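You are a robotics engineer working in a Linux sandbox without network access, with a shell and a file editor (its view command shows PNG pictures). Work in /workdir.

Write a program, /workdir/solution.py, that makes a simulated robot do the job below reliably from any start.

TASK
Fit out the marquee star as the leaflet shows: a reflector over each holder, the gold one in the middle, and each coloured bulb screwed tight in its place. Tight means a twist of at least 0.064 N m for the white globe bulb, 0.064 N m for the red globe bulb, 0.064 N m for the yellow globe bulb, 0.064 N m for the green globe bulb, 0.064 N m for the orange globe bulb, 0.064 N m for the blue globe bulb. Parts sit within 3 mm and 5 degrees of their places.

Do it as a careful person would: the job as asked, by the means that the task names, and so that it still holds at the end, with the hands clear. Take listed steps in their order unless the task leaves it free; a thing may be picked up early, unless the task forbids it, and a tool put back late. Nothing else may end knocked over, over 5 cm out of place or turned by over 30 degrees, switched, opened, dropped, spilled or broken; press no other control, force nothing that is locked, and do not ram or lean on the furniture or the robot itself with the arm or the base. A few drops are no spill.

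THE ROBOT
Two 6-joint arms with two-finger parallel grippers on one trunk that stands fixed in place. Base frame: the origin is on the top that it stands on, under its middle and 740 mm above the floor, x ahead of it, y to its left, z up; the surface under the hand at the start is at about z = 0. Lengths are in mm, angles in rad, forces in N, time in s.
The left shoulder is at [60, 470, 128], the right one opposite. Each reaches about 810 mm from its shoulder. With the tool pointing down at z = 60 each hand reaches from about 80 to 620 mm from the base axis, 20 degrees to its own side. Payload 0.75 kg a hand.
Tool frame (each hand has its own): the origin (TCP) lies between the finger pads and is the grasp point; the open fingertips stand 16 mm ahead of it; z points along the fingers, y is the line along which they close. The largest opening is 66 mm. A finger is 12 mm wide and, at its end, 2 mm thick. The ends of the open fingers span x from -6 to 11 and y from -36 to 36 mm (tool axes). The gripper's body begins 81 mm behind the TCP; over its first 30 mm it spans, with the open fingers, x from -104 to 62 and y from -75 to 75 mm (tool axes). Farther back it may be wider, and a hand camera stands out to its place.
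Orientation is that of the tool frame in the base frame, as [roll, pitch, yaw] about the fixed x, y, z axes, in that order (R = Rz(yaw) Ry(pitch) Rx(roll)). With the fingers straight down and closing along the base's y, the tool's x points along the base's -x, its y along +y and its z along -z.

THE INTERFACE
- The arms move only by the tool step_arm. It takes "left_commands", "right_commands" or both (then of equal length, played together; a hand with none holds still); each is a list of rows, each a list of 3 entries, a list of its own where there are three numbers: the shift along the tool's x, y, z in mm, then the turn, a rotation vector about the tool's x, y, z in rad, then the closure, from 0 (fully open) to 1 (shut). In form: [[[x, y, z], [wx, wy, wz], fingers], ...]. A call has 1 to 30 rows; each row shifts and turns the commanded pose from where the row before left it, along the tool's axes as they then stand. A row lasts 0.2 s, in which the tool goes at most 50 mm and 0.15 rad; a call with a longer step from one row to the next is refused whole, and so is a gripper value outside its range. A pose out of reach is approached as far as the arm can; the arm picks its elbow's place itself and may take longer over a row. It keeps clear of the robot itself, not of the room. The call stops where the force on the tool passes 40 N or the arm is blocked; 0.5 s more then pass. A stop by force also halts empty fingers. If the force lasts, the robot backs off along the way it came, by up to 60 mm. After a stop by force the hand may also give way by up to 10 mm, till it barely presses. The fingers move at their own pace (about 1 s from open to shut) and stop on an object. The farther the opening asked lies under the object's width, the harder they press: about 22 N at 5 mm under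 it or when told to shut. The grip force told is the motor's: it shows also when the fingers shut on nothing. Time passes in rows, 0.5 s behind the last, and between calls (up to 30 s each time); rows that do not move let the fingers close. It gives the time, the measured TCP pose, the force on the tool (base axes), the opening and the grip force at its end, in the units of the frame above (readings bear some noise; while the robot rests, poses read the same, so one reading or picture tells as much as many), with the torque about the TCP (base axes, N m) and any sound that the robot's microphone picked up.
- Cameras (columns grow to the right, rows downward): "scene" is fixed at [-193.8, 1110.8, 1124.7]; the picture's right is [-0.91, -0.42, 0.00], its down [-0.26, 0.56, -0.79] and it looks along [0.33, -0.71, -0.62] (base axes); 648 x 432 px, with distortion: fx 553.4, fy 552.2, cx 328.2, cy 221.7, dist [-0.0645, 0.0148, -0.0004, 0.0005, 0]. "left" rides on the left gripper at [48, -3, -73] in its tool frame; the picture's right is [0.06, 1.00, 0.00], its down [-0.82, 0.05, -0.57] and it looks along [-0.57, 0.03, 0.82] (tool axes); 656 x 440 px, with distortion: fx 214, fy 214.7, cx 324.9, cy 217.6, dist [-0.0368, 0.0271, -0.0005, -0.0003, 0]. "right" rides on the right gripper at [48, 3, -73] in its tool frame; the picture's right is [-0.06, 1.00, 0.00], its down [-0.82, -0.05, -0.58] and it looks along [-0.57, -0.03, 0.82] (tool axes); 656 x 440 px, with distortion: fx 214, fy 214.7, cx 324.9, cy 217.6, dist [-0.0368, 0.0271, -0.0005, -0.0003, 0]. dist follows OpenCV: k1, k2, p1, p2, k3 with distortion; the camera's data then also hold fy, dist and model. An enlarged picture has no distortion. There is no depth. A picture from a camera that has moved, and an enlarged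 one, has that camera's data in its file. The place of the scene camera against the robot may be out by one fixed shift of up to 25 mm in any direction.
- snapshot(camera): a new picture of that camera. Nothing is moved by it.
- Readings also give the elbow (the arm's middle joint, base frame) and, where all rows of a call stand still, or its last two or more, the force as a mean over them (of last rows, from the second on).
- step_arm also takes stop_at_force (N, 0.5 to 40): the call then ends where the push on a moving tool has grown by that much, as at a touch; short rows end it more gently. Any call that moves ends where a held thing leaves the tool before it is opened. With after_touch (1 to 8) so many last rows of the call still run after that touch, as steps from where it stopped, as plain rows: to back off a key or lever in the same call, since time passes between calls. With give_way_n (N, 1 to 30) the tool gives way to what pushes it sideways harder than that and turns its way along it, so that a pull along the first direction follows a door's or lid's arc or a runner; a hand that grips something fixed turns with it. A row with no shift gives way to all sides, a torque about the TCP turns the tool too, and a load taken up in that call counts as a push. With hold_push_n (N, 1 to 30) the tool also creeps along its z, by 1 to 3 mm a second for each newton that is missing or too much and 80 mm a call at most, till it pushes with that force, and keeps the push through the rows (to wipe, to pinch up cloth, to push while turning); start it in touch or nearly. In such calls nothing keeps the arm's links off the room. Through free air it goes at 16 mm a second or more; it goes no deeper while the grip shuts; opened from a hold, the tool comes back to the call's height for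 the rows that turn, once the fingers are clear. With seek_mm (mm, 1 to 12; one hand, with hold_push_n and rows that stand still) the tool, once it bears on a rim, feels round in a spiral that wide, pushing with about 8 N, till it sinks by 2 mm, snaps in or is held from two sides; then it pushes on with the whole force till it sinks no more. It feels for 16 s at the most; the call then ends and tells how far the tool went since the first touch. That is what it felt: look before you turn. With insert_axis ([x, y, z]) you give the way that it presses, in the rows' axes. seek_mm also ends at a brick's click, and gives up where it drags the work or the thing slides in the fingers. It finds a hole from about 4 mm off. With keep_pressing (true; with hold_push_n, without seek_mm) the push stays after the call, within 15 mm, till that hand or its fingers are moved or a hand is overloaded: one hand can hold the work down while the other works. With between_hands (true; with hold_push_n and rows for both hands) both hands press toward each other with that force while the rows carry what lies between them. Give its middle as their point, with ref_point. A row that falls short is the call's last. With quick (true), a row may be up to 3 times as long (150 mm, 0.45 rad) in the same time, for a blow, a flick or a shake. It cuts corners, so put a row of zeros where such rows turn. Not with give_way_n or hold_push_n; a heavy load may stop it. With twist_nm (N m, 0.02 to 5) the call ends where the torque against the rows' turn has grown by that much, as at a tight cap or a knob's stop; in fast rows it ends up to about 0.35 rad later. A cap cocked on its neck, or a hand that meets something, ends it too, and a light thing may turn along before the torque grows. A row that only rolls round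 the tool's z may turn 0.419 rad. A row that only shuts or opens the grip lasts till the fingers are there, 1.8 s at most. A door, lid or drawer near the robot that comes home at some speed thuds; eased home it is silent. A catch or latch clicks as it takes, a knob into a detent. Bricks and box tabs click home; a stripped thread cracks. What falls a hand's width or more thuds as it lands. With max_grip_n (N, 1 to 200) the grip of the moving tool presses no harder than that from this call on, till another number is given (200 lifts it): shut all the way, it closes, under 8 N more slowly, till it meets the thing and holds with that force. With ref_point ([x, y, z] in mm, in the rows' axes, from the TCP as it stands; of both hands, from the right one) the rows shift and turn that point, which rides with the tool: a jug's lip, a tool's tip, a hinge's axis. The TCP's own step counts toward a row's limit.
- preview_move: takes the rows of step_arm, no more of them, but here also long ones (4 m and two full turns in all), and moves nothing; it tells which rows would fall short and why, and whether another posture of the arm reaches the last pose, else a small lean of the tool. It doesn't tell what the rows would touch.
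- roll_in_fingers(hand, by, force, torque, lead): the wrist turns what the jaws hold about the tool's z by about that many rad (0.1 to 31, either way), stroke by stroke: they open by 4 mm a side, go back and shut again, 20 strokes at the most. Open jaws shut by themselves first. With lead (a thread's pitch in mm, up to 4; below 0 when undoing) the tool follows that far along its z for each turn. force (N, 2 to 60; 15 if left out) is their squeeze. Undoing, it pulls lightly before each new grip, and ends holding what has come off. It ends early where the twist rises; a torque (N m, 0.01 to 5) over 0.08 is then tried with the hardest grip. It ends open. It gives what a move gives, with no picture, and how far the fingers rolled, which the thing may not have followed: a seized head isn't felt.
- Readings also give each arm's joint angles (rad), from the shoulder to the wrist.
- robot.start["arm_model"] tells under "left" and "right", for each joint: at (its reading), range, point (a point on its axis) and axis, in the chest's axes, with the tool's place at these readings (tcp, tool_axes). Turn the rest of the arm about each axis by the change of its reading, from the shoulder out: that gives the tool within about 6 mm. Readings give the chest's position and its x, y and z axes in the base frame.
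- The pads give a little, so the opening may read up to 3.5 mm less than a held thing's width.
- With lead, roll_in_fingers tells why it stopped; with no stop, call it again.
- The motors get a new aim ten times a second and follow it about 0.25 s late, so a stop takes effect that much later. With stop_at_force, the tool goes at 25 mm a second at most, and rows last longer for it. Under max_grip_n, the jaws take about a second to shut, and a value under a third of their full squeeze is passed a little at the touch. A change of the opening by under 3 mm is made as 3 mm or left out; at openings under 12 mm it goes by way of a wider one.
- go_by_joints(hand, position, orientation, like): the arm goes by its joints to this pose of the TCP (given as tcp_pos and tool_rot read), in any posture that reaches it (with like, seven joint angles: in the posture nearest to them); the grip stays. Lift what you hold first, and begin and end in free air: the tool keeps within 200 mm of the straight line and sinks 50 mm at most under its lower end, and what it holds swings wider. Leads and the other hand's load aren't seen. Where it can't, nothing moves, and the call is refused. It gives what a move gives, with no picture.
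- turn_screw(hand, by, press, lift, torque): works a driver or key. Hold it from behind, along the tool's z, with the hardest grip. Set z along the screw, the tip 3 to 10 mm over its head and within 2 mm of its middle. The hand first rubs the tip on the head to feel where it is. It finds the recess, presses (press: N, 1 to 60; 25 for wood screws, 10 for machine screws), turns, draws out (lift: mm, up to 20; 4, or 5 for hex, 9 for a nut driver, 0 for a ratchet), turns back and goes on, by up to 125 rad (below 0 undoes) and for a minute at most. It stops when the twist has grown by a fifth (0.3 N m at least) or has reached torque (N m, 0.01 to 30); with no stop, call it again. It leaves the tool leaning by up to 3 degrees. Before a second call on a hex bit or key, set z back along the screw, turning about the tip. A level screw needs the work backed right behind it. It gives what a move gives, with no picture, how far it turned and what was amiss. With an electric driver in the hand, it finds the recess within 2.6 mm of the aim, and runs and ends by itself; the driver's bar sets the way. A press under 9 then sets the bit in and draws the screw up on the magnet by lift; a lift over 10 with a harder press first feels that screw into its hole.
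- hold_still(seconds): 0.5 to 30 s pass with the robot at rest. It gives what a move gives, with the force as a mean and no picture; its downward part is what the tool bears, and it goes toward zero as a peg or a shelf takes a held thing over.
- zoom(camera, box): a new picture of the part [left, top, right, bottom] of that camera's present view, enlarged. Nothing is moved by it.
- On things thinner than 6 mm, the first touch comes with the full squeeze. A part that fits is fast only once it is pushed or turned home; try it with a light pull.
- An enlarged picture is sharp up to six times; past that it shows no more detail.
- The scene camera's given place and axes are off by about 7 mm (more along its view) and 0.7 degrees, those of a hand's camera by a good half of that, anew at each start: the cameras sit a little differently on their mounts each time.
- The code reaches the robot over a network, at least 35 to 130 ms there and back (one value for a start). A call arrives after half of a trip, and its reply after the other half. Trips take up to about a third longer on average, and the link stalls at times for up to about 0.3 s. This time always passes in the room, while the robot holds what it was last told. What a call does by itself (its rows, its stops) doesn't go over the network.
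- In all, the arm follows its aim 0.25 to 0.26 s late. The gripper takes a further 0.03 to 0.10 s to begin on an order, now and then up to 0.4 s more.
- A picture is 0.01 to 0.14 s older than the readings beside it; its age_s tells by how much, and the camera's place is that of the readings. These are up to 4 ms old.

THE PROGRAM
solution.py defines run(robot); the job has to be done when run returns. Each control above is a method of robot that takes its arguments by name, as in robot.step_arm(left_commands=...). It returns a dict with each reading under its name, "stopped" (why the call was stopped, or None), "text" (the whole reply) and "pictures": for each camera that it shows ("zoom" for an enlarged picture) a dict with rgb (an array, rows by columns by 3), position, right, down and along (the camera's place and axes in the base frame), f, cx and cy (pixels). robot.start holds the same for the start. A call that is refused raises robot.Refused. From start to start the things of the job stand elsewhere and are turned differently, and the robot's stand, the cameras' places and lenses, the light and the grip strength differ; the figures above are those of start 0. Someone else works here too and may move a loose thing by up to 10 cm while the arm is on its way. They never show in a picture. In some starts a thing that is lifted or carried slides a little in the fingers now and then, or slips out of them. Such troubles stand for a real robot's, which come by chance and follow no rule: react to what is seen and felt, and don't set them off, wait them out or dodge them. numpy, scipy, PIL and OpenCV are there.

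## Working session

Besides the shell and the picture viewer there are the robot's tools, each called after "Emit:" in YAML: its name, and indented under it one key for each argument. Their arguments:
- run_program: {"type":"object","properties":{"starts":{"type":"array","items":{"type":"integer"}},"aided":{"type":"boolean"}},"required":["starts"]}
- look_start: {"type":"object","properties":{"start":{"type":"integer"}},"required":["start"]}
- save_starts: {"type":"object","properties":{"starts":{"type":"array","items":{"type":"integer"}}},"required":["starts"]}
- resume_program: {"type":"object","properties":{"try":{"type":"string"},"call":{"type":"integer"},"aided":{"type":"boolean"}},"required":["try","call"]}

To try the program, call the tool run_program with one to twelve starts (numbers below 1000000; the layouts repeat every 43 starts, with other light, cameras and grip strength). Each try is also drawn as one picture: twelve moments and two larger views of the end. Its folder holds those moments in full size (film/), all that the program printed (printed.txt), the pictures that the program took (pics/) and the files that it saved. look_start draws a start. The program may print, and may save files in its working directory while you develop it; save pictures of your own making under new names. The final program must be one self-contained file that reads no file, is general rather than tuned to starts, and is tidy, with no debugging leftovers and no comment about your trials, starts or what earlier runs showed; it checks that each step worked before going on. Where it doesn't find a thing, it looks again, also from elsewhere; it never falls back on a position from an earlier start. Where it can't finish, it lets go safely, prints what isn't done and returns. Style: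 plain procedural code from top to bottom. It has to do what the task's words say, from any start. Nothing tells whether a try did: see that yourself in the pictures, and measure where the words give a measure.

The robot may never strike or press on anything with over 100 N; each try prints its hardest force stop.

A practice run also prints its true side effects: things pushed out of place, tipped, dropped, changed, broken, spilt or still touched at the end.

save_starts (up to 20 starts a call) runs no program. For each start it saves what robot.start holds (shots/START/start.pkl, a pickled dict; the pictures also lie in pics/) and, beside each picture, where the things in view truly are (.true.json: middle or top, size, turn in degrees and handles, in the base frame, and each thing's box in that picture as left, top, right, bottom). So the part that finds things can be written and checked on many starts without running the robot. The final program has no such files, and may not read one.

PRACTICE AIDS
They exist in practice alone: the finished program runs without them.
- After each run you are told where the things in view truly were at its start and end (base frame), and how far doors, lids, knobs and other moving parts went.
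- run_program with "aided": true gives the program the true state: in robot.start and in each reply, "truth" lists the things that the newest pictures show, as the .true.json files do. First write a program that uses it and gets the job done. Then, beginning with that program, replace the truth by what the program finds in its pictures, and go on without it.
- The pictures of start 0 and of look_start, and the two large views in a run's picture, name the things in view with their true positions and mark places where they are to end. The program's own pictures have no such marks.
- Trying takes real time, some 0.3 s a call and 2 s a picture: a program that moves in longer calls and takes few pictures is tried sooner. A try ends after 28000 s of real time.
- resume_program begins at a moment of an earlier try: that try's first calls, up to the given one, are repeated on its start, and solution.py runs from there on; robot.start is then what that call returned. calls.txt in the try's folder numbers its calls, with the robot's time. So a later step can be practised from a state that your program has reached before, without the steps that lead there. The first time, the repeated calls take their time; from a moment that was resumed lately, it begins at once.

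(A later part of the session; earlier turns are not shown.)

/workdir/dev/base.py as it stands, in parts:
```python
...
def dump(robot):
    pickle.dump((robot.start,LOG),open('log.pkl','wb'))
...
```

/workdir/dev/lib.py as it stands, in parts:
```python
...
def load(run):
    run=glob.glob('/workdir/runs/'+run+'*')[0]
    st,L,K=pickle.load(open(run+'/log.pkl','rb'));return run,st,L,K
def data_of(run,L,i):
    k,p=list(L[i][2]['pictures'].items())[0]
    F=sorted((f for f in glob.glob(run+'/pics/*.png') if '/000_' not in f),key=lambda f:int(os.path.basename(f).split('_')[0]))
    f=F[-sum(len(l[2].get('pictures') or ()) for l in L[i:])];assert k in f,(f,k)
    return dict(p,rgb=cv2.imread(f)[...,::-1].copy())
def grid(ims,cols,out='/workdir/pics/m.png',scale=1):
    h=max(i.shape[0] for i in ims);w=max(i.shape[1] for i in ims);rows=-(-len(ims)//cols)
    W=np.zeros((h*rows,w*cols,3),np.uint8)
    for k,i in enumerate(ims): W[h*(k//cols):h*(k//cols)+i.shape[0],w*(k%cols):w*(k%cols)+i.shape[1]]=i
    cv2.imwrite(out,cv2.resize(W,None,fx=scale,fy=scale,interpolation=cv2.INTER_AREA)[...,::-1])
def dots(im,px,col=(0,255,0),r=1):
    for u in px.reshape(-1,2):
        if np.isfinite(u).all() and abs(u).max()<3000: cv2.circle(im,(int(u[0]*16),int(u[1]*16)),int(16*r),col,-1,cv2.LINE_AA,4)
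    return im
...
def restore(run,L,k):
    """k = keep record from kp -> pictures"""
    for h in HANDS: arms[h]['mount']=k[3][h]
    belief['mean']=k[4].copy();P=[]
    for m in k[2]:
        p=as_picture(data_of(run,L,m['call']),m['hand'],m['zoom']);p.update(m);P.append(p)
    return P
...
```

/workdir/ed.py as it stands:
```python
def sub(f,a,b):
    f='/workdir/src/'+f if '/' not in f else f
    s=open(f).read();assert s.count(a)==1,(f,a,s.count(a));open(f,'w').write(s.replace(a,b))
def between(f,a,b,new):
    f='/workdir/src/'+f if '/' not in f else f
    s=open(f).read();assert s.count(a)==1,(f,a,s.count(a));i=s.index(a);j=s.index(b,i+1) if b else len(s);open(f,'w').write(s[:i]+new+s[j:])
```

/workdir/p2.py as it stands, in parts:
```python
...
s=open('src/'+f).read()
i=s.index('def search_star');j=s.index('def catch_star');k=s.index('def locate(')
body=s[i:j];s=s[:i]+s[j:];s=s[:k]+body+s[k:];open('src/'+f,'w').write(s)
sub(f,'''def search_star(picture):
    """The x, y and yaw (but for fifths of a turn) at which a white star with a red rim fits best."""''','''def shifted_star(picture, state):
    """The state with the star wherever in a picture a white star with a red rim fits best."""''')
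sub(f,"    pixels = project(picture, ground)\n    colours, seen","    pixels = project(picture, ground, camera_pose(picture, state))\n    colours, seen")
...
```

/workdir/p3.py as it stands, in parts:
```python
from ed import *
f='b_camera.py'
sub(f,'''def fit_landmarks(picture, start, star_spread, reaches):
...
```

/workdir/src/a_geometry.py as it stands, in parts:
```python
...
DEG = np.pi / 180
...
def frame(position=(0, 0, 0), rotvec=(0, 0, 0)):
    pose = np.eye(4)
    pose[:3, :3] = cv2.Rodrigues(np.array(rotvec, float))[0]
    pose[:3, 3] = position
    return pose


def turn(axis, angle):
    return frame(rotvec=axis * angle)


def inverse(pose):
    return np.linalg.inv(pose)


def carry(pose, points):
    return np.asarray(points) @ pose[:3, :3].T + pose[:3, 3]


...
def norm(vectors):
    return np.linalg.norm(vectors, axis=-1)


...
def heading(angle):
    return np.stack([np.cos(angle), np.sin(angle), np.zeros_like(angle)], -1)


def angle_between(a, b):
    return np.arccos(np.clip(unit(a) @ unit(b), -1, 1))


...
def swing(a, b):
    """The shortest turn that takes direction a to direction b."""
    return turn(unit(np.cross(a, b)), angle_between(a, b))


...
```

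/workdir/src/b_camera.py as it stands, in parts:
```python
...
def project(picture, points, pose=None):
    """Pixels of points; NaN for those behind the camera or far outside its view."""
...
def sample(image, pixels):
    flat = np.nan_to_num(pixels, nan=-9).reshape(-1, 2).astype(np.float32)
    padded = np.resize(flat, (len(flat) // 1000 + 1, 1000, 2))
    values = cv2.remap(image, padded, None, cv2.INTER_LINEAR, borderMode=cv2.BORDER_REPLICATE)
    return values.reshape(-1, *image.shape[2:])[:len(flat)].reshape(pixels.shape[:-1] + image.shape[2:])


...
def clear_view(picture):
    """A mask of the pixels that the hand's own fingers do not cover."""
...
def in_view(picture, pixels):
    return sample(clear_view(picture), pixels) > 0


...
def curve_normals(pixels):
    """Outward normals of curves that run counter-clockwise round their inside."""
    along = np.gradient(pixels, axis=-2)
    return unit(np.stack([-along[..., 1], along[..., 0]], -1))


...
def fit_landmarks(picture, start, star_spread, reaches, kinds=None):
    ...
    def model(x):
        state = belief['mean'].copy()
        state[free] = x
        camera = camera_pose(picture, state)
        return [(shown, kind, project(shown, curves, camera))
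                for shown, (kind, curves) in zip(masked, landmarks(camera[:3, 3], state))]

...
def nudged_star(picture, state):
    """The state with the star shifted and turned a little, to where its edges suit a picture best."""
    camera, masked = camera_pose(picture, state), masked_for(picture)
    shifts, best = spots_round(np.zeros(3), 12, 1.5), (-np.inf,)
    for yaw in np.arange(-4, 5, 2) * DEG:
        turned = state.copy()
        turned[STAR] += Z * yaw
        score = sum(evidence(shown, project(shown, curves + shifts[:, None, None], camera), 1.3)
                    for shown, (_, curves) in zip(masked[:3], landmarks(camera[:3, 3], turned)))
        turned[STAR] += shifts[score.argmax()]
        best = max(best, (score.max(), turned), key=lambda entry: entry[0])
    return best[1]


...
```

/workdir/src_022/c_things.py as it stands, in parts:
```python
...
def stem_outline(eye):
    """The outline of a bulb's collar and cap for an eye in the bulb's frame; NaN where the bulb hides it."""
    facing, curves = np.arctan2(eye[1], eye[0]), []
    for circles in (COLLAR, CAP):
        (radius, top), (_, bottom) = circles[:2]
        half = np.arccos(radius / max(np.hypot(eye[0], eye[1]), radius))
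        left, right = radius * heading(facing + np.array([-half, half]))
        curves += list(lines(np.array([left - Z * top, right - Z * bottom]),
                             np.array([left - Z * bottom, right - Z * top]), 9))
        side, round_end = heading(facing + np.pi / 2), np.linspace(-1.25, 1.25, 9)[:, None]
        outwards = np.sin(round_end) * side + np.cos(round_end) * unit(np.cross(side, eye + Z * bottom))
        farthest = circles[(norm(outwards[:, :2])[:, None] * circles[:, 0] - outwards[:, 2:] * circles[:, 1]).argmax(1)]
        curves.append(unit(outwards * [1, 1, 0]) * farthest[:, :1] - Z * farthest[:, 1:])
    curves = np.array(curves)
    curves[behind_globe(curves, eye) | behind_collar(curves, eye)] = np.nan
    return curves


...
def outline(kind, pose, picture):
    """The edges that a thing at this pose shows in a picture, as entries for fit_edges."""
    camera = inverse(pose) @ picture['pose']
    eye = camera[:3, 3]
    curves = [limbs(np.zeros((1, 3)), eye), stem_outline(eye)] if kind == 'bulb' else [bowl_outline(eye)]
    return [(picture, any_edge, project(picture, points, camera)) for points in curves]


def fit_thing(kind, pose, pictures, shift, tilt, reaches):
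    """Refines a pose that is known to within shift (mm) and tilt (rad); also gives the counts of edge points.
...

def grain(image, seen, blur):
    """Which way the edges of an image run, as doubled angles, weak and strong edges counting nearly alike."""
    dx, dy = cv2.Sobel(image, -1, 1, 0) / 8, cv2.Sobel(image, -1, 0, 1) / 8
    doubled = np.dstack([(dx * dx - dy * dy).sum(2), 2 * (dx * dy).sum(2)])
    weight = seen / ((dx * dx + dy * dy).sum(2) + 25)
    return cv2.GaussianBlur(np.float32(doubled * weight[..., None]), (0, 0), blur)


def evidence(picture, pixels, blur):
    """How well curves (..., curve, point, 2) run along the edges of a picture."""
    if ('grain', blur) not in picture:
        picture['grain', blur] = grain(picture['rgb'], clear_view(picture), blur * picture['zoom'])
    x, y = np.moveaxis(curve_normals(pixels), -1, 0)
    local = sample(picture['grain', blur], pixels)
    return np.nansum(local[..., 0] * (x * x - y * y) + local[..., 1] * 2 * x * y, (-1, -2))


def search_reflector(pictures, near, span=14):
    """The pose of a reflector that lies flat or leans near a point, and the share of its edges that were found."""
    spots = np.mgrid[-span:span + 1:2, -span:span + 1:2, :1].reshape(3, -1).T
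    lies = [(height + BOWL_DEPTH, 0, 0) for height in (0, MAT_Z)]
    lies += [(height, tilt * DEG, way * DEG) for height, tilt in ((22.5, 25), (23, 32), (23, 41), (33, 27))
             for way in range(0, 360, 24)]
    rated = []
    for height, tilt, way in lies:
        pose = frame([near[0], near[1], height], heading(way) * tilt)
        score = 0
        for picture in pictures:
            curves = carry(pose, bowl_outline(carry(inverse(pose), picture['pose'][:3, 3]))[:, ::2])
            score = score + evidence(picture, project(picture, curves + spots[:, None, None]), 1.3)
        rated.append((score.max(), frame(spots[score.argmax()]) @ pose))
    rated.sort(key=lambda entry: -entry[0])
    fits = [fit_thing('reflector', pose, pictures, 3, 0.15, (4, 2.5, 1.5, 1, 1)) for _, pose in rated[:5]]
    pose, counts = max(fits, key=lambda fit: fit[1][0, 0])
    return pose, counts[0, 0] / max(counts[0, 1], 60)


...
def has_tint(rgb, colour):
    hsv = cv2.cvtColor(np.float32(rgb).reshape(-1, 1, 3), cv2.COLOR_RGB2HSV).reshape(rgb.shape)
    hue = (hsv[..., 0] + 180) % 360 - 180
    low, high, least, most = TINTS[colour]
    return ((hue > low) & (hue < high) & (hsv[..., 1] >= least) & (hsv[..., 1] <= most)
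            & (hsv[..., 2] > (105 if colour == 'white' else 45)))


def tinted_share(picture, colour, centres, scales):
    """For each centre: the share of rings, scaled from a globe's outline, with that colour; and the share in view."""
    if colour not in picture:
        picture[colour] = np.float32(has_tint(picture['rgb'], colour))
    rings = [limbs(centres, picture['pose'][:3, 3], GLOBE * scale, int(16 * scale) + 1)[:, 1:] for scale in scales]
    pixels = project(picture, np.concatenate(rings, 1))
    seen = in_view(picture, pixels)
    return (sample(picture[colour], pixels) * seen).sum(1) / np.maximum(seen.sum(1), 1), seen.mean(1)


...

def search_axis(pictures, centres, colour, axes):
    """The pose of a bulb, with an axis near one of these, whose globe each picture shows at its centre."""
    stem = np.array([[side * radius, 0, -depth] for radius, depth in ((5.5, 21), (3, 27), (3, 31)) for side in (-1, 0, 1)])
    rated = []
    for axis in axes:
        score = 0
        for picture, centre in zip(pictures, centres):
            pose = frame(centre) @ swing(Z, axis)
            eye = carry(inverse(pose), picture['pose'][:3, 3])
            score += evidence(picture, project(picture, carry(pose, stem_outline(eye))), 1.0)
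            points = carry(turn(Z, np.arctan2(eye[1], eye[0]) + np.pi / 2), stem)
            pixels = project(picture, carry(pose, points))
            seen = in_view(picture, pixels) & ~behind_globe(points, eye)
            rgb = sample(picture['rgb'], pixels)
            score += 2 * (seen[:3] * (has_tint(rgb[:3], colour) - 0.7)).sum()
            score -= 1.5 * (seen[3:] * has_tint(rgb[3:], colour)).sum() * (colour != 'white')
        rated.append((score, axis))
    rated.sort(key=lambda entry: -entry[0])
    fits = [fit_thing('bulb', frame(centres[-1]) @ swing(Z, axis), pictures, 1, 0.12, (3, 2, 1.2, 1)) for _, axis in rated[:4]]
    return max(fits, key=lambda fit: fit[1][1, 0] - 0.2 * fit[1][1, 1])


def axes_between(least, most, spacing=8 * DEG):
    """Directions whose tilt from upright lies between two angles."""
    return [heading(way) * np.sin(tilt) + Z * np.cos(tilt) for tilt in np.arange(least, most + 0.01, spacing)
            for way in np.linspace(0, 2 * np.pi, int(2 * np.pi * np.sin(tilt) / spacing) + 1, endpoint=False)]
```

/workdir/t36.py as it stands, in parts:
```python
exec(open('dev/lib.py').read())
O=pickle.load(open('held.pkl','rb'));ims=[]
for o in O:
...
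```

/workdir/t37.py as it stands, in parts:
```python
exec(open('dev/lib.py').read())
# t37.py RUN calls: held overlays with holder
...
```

View /workdir/pics/m.png

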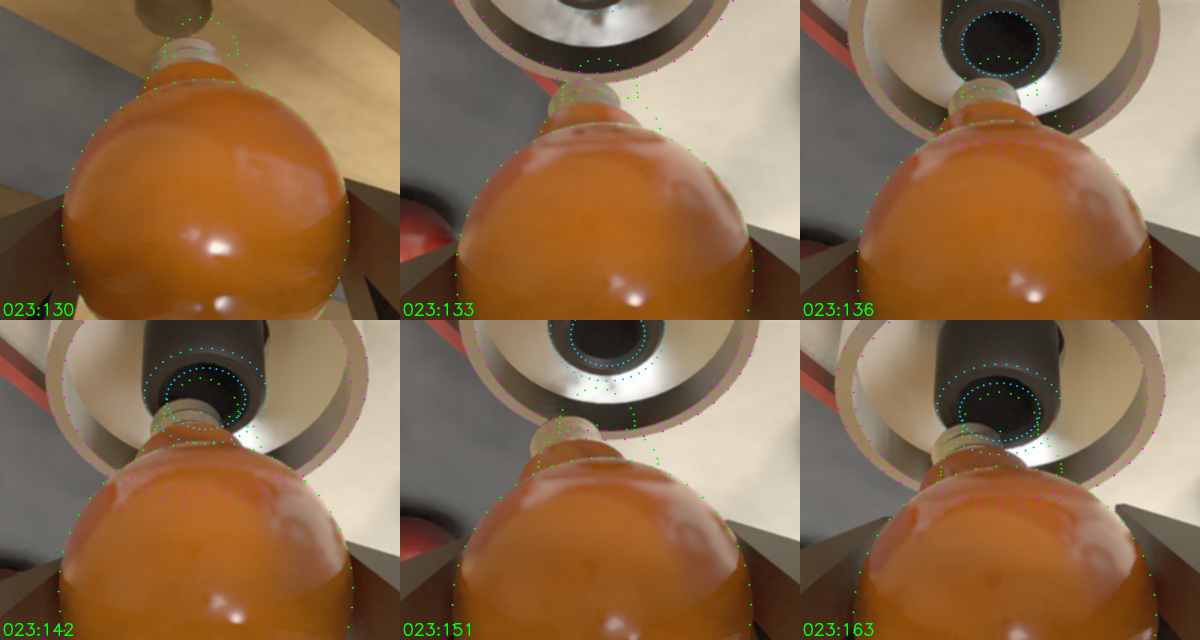

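```bash
cd /workdir && cat > t47.py <<'EOF'
exec(open('dev/lib.py').read())
# dataset of held-bulb zooms
D=[]
for r in sorted(glob.glob('runs/02[0-9]_*')):
    if not os.path.exists(r+'/log.pkl'): continue
    run,st,L,K=load(r[5:])
    for k in K:
        if k[1]=='held' and k[5]=='bulb':
            p=restore(run,L,k)[0];raw=data_of(run,L,p['call'])['rgb'];clear_view(p)
            p['rgb']=cv2.imencode('.png',raw)[1];p['clear']=cv2.imencode('.png',p['clear'])[1]
            D.append((r[5:].replace('start','')+':%d'%p['call'],p,k[6],k[7],k[3][p['hand']]))
pickle.dump(D,open('held.pkl','wb'));print(len(D))
EOF
python3 t47.py; cat >> dev/lib.py <<'EOF'
def unpack(p):
    return dict(p,rgb=cv2.GaussianBlur(cv2.imdecode(p['rgb'],1).astype(np.float32),(0,0),0.6+0.1*p['zoom'])+1,clear=cv2.imdecode(p['clear'],0))
def stem_crop(p,poses,name,half=110,k=2):
    im=np.clip(255*(p['rgb']/255)**.6,0,255).astype(np.uint8);c=np.nan_to_num(project(p,carry(poses[0],-Z*28)),nan=300)
    M=np.float32([[k,0,k*(half-c[0])+.5],[0,k,k*(half*.8-c[1])+.5]]);im=cv2.warpAffine(im,M,(2*k*half,int(1.6*k*half)),flags=cv2.INTER_CUBIC)
    for pose,col in zip(poses,((0,255,0),(255,0,255))):
        for _,_,px in outline('bulb',pose,p): dots(im,px*k+M[:,2],col,1.6)
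    cv2.putText(im,name,(4,im.shape[0]-6),0,.8,(0,255,255),2);return im
EOF
cat > t48.py <<'EOF'
exec(open('dev/lib.py').read())
D=pickle.load(open('held.pkl','rb'));S=[];ims=[]
for name,p,colour,pose,mount in D:
    p=unpack(p);found,c=fit_thing('bulb',pose,[p],1,0.05,(2,1.2,1))
    cap=-(inverse(p['pose']@inverse(mount))@found)[:3,2];a=np.arctan2(cap[0],cap[2])/DEG
    S.append((name,colour,a,c[1,0],c[1,1]))
    if c[1,0]<.6*c[1,1] or c[1,0]<10: print(name,colour,'%.0f'%a,c[1],end=' | ')
A=np.array([s[2:] for s in S])
print()
for lo,hi in((-180,15),(15,22),(22,28),(28,34),(34,40),(40,50),(50,180)):
    m=(A[:,0]>lo)&(A[:,0]<=hi)
    if m.any(): print(lo,hi,m.sum(),'shown',np.median(A[m,2]),'share',np.percentile(A[m,1]/np.maximum(A[m,2],1),[10,50,90]))
EOF
python3 t48.py
```

```text
274
020_17:360 red 32 [ 9 24] | 022_0:712 orange 32 [ 4 20] | 022_0:715 orange 32 [ 6 20] | 022_0:718 orange 32 [ 7 20] | 022_0:723 orange 32 [ 5 20] | 022_0:726 orange 34 [ 7 22] | 022_14:462 yellow 70 [30 53] | 022_14:703 blue 37 [11 30] | 022_14:719 blue 40 [10 34] | 022_17:482 red 32 [ 2 22] | 022_17:742 orange 35 [16 28] | 022_23:726 green 31 [ 7 20] | 022_23:808 orange 33 [ 3 20] | 022_23:811 orange 32 [11 20] | 022_23:814 orange 33 [ 8 22] | 022_23:818 orange 32 [ 7 20] | 022_23:821 orange 31 [ 5 20] | 022_23:824 orange 32 [ 3 20] | 022_23:922 yellow 37 [ 2 26] | 022_23:995 blue 75 [28 47] | 022_4:230 white 39 [ 8 30] | 022_4:297 orange 32 [ 7 22] | 022_5:432 green 44 [ 5 36] | 022_5:716 yellow 90 [15 50] | 023_4:130 orange 32 [ 3 20] | 023_4:133 orange 33 [ 3 20] | 023_4:136 orange 32 [ 4 20] | 023_4:139 orange 33 [ 7 20] | 023_4:142 orange 32 [ 5 20] | 023_4:145 orange 33 [ 3 20] | 023_4:148 orange 32 [ 4 20] | 023_4:151 orange 32 [ 3 22] | 023_4:154 orange 32 [ 4 22] | 023_4:160 orange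 33 [ 6 22] | 023_4:163 orange 32 [ 6 24] | 
22 28 10 shown 16.0 share [0.74 0.87 1.  ]
28 34 159 shown 22.0 share [0.29 0.81 0.95]
34 40 37 shown 30.0 share [0.49 0.8  0.93]
40 50 40 shown 36.0 share [0.76 0.83 0.93]
50 180 28 shown 48.0 share [0.61 0.74 0.83]
```

```bash
cd /workdir && cat > t49.py <<'EOF'
exec(open('dev/lib.py').read())
D={d[0]:d for d in pickle.load(open('held.pkl','rb'))};ims=[]
for n in sys.argv[1:]:
    name,p,colour,pose,mount=D[n];p=unpack(p)
    axes=[pose[:3,:3]@axis for axis in axes_between(0,42*DEG,6*DEG)]
    turned,more=search_axis([p],[pose[:3,3]],colour,axes)
    cap=-(inverse(p['pose']@inverse(mount))@turned)[:3,2]
    ims.append(stem_crop(p,[turned],'%s %d/%d %.0f'%(n[2:],*more[1],np.arctan2(cap[0],cap[2])/DEG),80))
grid(ims,4)
EOF
python3 t49.py 020_17:360 022_0:712 022_0:723 022_14:703 022_17:482 022_23:726 022_23:808 022_23:818 022_23:922 022_4:230 022_4:297 022_5:432 023_4:130 023_4:133 023_4:136 023_4:154
```

```text
(no output)
```

View /workdir/pics/m.png

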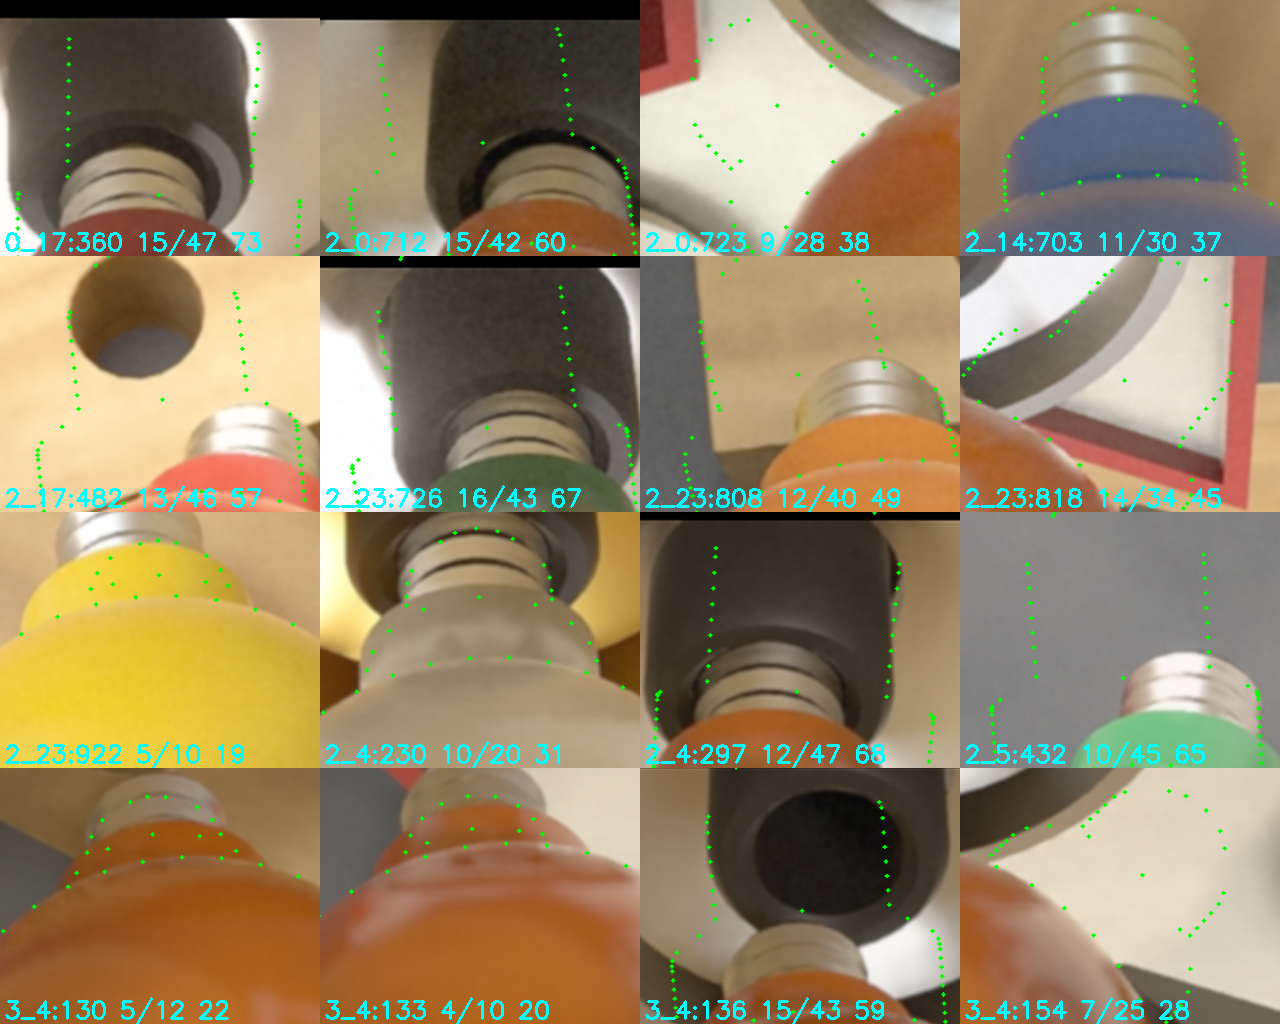

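```bash
cd /workdir && cat > p4.py <<'EOF'
from ed import *
f='c_things.py'
sub(f,"np.array([left - Z * bottom, right - Z * top]), 9))","np.array([left - Z * bottom, right - Z * top]), 15))")
sub(f,"np.linspace(-1.25, 1.25, 9)[:, None]","np.linspace(-1.25, 1.25, 15)[:, None]")
between(f,'def evidence(','def search_reflector','''def alignment(picture, pixels, blur):
    """For each point of curves, how well the curve runs along an edge of the picture there."""
    if ('grain', blur) not in picture:
        picture['grain', blur] = grain(picture['rgb'], clear_view(picture), blur * picture['zoom'])
    x, y = np.moveaxis(curve_normals(pixels), -1, 0)
    local = sample(picture['grain', blur], pixels)
    return local[..., 0] * (x * x - y * y) + local[..., 1] * 2 * x * y


def evidence(picture, pixels, blur):
    """How well curves (..., curve, point, 2) run along the edges of a picture."""
    return np.nansum(alignment(picture, pixels, blur), (-1, -2))


''')
sub(f,'''def tinted_share(picture, colour, centres, scales):
    """For each centre: the share of rings, scaled from a globe's outline, with that colour; and the share in view."""
    if colour not in picture:
        picture[colour] = np.float32(has_tint(picture['rgb'], colour))
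''','''def tint_at(picture, colour, pixels):
    if colour not in picture:
        picture[colour] = np.float32(has_tint(picture['rgb'], colour))
    return sample(picture[colour], pixels)


def tinted_share(picture, colour, centres, scales):
    """For each centre: the share of rings, scaled from a globe's outline, with that colour; and the share in view."""
''')
sub(f,"(sample(picture[colour], pixels) * seen)","(tint_at(picture, colour, pixels) * seen)")
between(f,'def search_axis',None,'''def stem_scores(picture, centre, colour, axes):
    """For each axis, about how many mm of the outline of a bulb's coloured collar and bare cap show in a picture."""
    eye = picture['pose'][:3, 3]
    sight, distance = frame(centre) @ swing(Z, eye - centre), norm(eye - centre)
    x, y, z = (axes @ sight[:3, :3]).T
    angles, which = np.unique(np.round(np.arctan2(np.hypot(x, y), z) / DEG) * DEG, return_inverse=True)
    curves = np.array([carry(turn(Y, angle), stem_outline(carry(turn(Y, -angle), Z * distance))) for angle in angles])[which]
    turned = (curves[..., 0] + 1j * curves[..., 1]) * np.exp(1j * np.arctan2(y, x))[:, None, None]
    pixels = project(picture, carry(sight, np.stack([turned.real, turned.imag, curves[..., 2]], -1)))
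    scale = picture['f'][0] / distance
    inner, outer = (tint_at(picture, colour, pixels + side * scale * curve_normals(pixels)) for side in (-0.8, 0.8))
    fit = alignment(picture, pixels, 1.0) - 0.25
    fit[:, :3] += 0.6 * (inner - outer - 0.5)[:, :3]
    fit[:, 3:] -= inner[:, 3:] * (colour != 'white')
    return np.nansum(fit * in_view(picture, pixels) * norm(np.gradient(pixels, axis=-2)), (1, 2)) / scale


def search_axis(pictures, centres, colour, axes, doubts=0):
    """The pose of a bulb, with one of these axes, whose globe each picture shows at its centre; and the stem's score."""
    scores = sum(stem_scores(picture, centre, colour, axes) for picture, centre in zip(pictures, centres))
    best = (scores - doubts).argmax()
    pose = frame(centres[-1]) @ swing(Z, axes[best])
    return fit_thing('bulb', pose, pictures[-1:], 0.5, 0.02, (1.5, 1))[0], scores[best]


def axes_between(least, most, spacing=1.5 * DEG):
    """Directions whose tilt from upright lies between two angles."""
    return np.vstack([heading(np.linspace(0, 2 * np.pi, int(2 * np.pi * np.sin(tilt) / spacing) + 1, endpoint=False))
                      * np.sin(tilt) + Z * np.cos(tilt) for tilt in np.arange(least, most, spacing)])
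''')
EOF
python3 p4.py; cat > t48.py <<'EOF'
exec(open('dev/lib.py').read())
import time
D=pickle.load(open('held.pkl','rb'));ims=[];R=[];t0=time.time()
for name,p,colour,pose,mount in D:
    p=unpack(p);axes=axes_between(0,50*DEG)
    found,score=search_axis([p],[pose[:3,3]],colour,axes@pose[:3,:3].T,np.arccos(axes[:,2])*6)
    cap=-(inverse(p['pose']@inverse(mount))@found)[:3,2];a=np.arctan2(cap[0],cap[2])/DEG;d=angle_between(found[:3,2],pose[:3,2])/DEG
    R.append((a,d,score))
    if d>1.5 or score<6: ims.append((score,stem_crop(p,[found],'%s %.0f d%.0f s%.0f'%(name[2:],a,d,score),80)))
R=np.array(R);print('t',(time.time()-t0)/len(D),'d',np.percentile(R[:,1],[50,80,90]),'score',np.percentile(R[:,2],[1,5,25,50,75]),len(ims))
ims.sort(key=lambda e:e[0]);grid([i[1] for i in ims[:30]],6,scale=.75)
EOF
python3 t48.py
```

```text
t 0.16319730334038282 d [ 0.28  4.44 10.98] score [-3.74 -2.03  2.01  5.04  7.9 ] 190
```

View /workdir/pics/m.png

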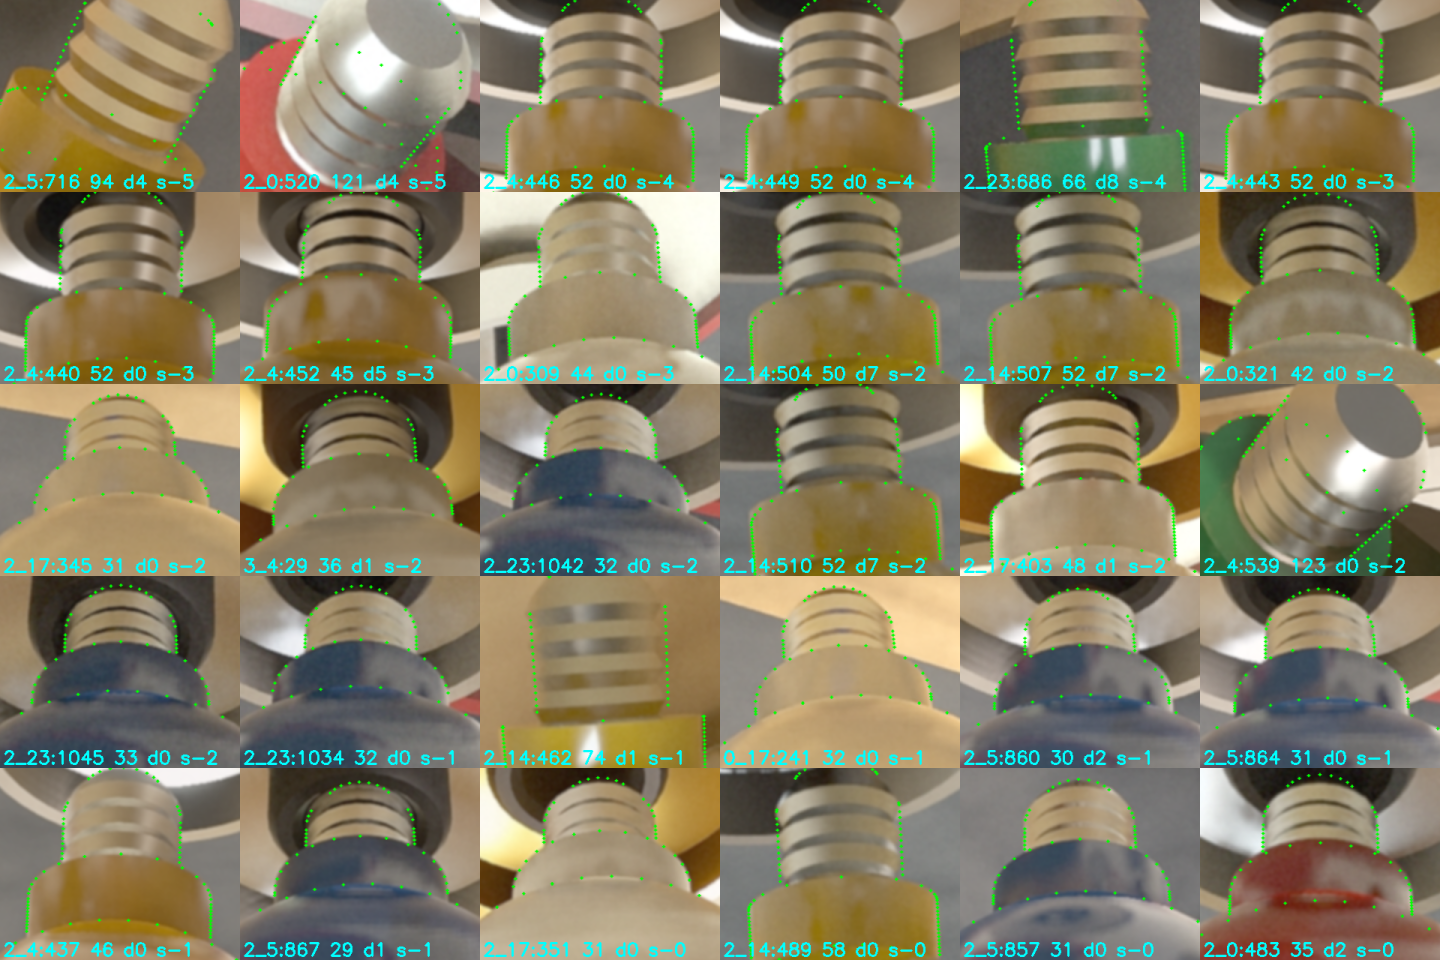

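```bash
cd /workdir && cat > t50.py <<'EOF'
exec(open('dev/lib.py').read())
D=pickle.load(open('held.pkl','rb'));rng=np.random.default_rng(0)
def feats(picture,centre,colour,axes):
    eye = picture['pose'][:3, 3]
    sight, distance = frame(centre) @ swing(Z, eye - centre), norm(eye - centre)
    x, y, z = (axes @ sight[:3, :3]).T
    angles, which = np.unique(np.round(np.arctan2(np.hypot(x, y), z) / DEG) * DEG, return_inverse=True)
    curves = np.array([carry(turn(Y, angle), stem_outline(carry(turn(Y, -angle), Z * distance))) for angle in angles])[which]
    turned = (curves[..., 0] + 1j * curves[..., 1]) * np.exp(1j * np.arctan2(y, x))[:, None, None]
    pixels = project(picture, carry(sight, np.stack([turned.real, turned.imag, curves[..., 2]], -1)))
    scale = picture['f'][0] / distance;N=curve_normals(pixels)
    w=np.nan_to_num(in_view(picture, pixels) * norm(np.gradient(pixels, axis=-2)))/scale
    inner, outer = (tint_at(picture, colour, pixels + side * scale * N) for side in (-0.8, 0.8))
    F=[np.ones_like(w),inner-outer,inner*(colour!='white'),alignment(picture,pixels,1.0)]
    im=picture['rgb'];dx, dy = cv2.Sobel(im, -1, 1, 0) / 8, cv2.Sobel(im, -1, 0, 1) / 8
    T=np.dstack([(dx * dx - dy * dy).sum(2), 2 * (dx * dy).sum(2),(dx*dx+dy*dy).sum(2)]);x,y=np.moveaxis(N,-1,0)
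    for blur,eps in((.5,3),(.5,10),(.8,2),(.8,6)):
        B=cv2.GaussianBlur(T,(0,0),blur*picture['zoom']);l=sample(np.ascontiguousarray(B[...,:2]/(B[...,2:]+eps)),pixels)
        F.append(l[..., 0] * (x * x - y * y) + l[..., 1] * 2 * x * y)
    # colour step across the outline
    a,b=(sample(np.sqrt(im),pixels + side * scale * N) for side in (-0.6, 0.6));F.append(np.tanh(norm(a-b)/1.5))
    F=np.nan_to_num(np.array(F))*w
    return np.concatenate([F[:,:,:3].sum((2,3)),F[:,:,3:].sum((2,3))]).T.astype(np.float32)
out=[]
for name,p,colour,pose,mount in D:
    p=unpack(p);found,c=fit_thing('bulb',pose,[p],1,0.05,(2,1.2,1))
    ax=axes_between(0,45*DEG)@(found@frame(rotvec=rng.normal(0,.1,3)))[:3,:3].T
    out.append((name,c[1,0]>=.62*c[1,1],feats(p,pose[:3,3],colour,ax),np.arccos(np.clip(ax@found[:3,2],-1,1))/DEG))
pickle.dump(out,open('feat.pkl','wb'))
EOF
python3 t50.py; cat > t51.py <<'EOF'
import pickle,numpy as np
from scipy.optimize import minimize
from scipy.special import logsumexp
np.set_printoptions(precision=2,suppress=True,linewidth=200)
O=[o for o in pickle.load(open('feat.pkl','rb')) if o[1]];print(len(O))
def train(cols):
    def loss(w):
        L=0;G=0
        for _,_,F,d in O:
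            F=F[:,cols];s=F@w;m=d<2.2;pa=np.exp(s-logsumexp(s));pb=np.exp(s[m]-logsumexp(s[m]))
            L+=logsumexp(s)-logsumexp(s[m]);G=G+pa@F-pb@F[m]
        return L+.5*w@w,G+w
    w=minimize(loss,np.zeros(len(cols)),jac=True,method='L-BFGS-B').x
    e=np.array([d[(F[:,cols]@w).argmax()] for _,_,F,d in O]);s=np.array([(F[:,cols]@w).max() for _,_,F,d in O])
    print(cols,w,'>3:',(e>3).sum(),'>6:',(e>6).sum(),'loss %.0f'%loss(w)[0],np.percentile(s,[1,5,50]),[o[0] for o,x in zip(O,e) if x>6][:8])
for k in (3,4,5,6,7): train([0,1,k,9,11,9+k])
train([0,1,5,8,9,11,14,17]);train(list(range(18)))
EOF
python3 t51.py
```

```text
237
[0, 1, 3, 9, 11, 12] [-0.19  0.02  1.45 -0.05 -0.74  0.99] >3: 16 >6: 9 loss 79 [ 9.39 10.93 14.77] ['020_17:255', '022_0:438', '022_14:409', '022_14:507', '022_14:510', '022_23:686', '022_23:995', '022_4:539']
[0, 1, 4, 9, 11, 13] [-0.08 -0.13  0.67 -0.12 -0.75  0.64] >3: 16 >6: 5 loss 82 [10.74 12.28 15.25] ['022_0:282', '022_0:438', '022_23:995', '022_4:539', '022_5:304']
[0, 1, 5, 9, 11, 14] [-0.11 -0.13  0.74 -0.03 -0.94  0.57] >3: 15 >6: 4 loss 72 [10.92 12.59 15.82] ['022_0:282', '022_0:438', '022_14:735', '022_5:304']
[0, 1, 6, 9, 11, 15] [-0.03 -0.01  0.62 -0.1  -0.64  0.81] >3: 18 >6: 8 loss 132 [13.73 15.09 17.9 ] ['020_17:252', '022_0:282', '022_14:501', '022_14:507', '022_14:510', '022_14:516', '022_23:995', '022_5:304']
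[0, 1, 7, 9, 11, 16] [-0.04 -0.03  0.68 -0.03 -0.75  0.73] >3: 18 >6: 8 loss 126 [14.15 15.42 18.38] ['022_0:282', '022_14:486', '022_14:492', '022_14:507', '022_14:510', '022_14:516', '022_23:995', '022_5:304']
[0, 1, 5, 8, 9, 11, 14, 17] [-0.33 -0.15  0.61  0.36 -0.05 -1.02  0.5   0.11] >3: 16 >6: 3 loss 70 [11.84 13.37 16.66] ['020_17:247', '022_0:282', '022_14:735']
[0, 1, 2, 3, 4, 5, 6, 7, 8, 9, 10, 11, 12, 13, 14, 15, 16, 17] [-0.4  -0.1   0.01  0.71 -0.67  1.83 -0.74 -0.33  0.54 -0.16  0.01 -0.61 -0.1   0.74  0.48  0.12 -0.69 -0.01] >3: 11 >6: 4 loss 42 [ 8.02 11.31 15.09] ['020_17:247', '020_17:255', '022_23:995', '022_5:345']
```

```bash
cd /workdir && cat > p5.py <<'EOF'
from ed import *
f='c_things.py'
between(f,"    scale = picture['f'][0] / distance\n","def search_axis",'''    scale = picture['f'][0] / distance
    fit = alignment(picture, coherence(picture), pixels) - 0.12
    fit[:, 3:] -= 1.3 * tint_at(picture, colour, pixels - 0.8 * scale * curve_normals(pixels))[:, 3:] * (colour != 'white')
    return np.nansum(fit * in_view(picture, pixels) * norm(np.gradient(pixels, axis=-2)), (1, 2)) / scale


''')
between(f,"def grain(","def search_reflector",'''def slopes_of(image):
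    """Which way the edges of an image run, as doubled angles; and their energy."""
    dx, dy = cv2.Sobel(image, -1, 1, 0) / 8, cv2.Sobel(image, -1, 0, 1) / 8
    return np.dstack([(dx * dx - dy * dy).sum(2), 2 * (dx * dy).sum(2)]), (dx * dx + dy * dy).sum(2)


def grain(image, seen, blur):
    """The directions of an image's edges, spread out, weak and strong edges counting nearly alike."""
    doubled, energy = slopes_of(image)
    return cv2.GaussianBlur(np.float32(doubled * (seen / (energy + 25))[..., None]), (0, 0), blur)


def fine_grain(picture):
    """The directions of a picture's edges, kept sharp, down to faint ones."""
    doubled, energy = (cv2.GaussianBlur(part, (0, 0), 0.5 * picture['zoom']) for part in slopes_of(picture['rgb']))
    return doubled / (energy[..., None] + 10)


def alignment(directions, pixels):
    """For each point of curves, how well the curve runs along an edge there."""
    x, y = np.moveaxis(curve_normals(pixels), -1, 0)
    local = sample(directions, pixels)
    return local[..., 0] * (x * x - y * y) + local[..., 1] * 2 * x * y


def evidence(picture, pixels):
    """How well curves (..., curve, point, 2) run along the edges of a picture."""
    if 'grain' not in picture:
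        picture['grain'] = grain(picture['rgb'], clear_view(picture), 1.3 * picture['zoom'])
    return np.nansum(alignment(picture['grain'], pixels), (-1, -2))


''')
sub(f,"alignment(picture, coherence(picture), pixels)","alignment(fine_grain(picture), pixels)")
sub(f,"spots[:, None, None]), 1.3)","spots[:, None, None]))")
sub('b_camera.py',"camera), 1.3)","camera))")
sub(f,"about how many mm of the outline of a bulb's coloured collar and bare cap show","about how many mm of the outline of a bulb's collar and bare cap show")
EOF
python3 p5.py; sed -i 's/np.arccos(axes\[:,2\])\*6/np.arccos(axes[:,2])*float(sys.argv[1])/; s/if d>1.5 or score<6: ims.append((score,/if d>2.5 or score<12: ims.append((-d,/' t48.py; python3 t48.py 0
```

```text
t 0.14884353728189956 d [0.28 1.64 5.76] score [16.44 17.95 23.04 24.87 26.61] 43
```

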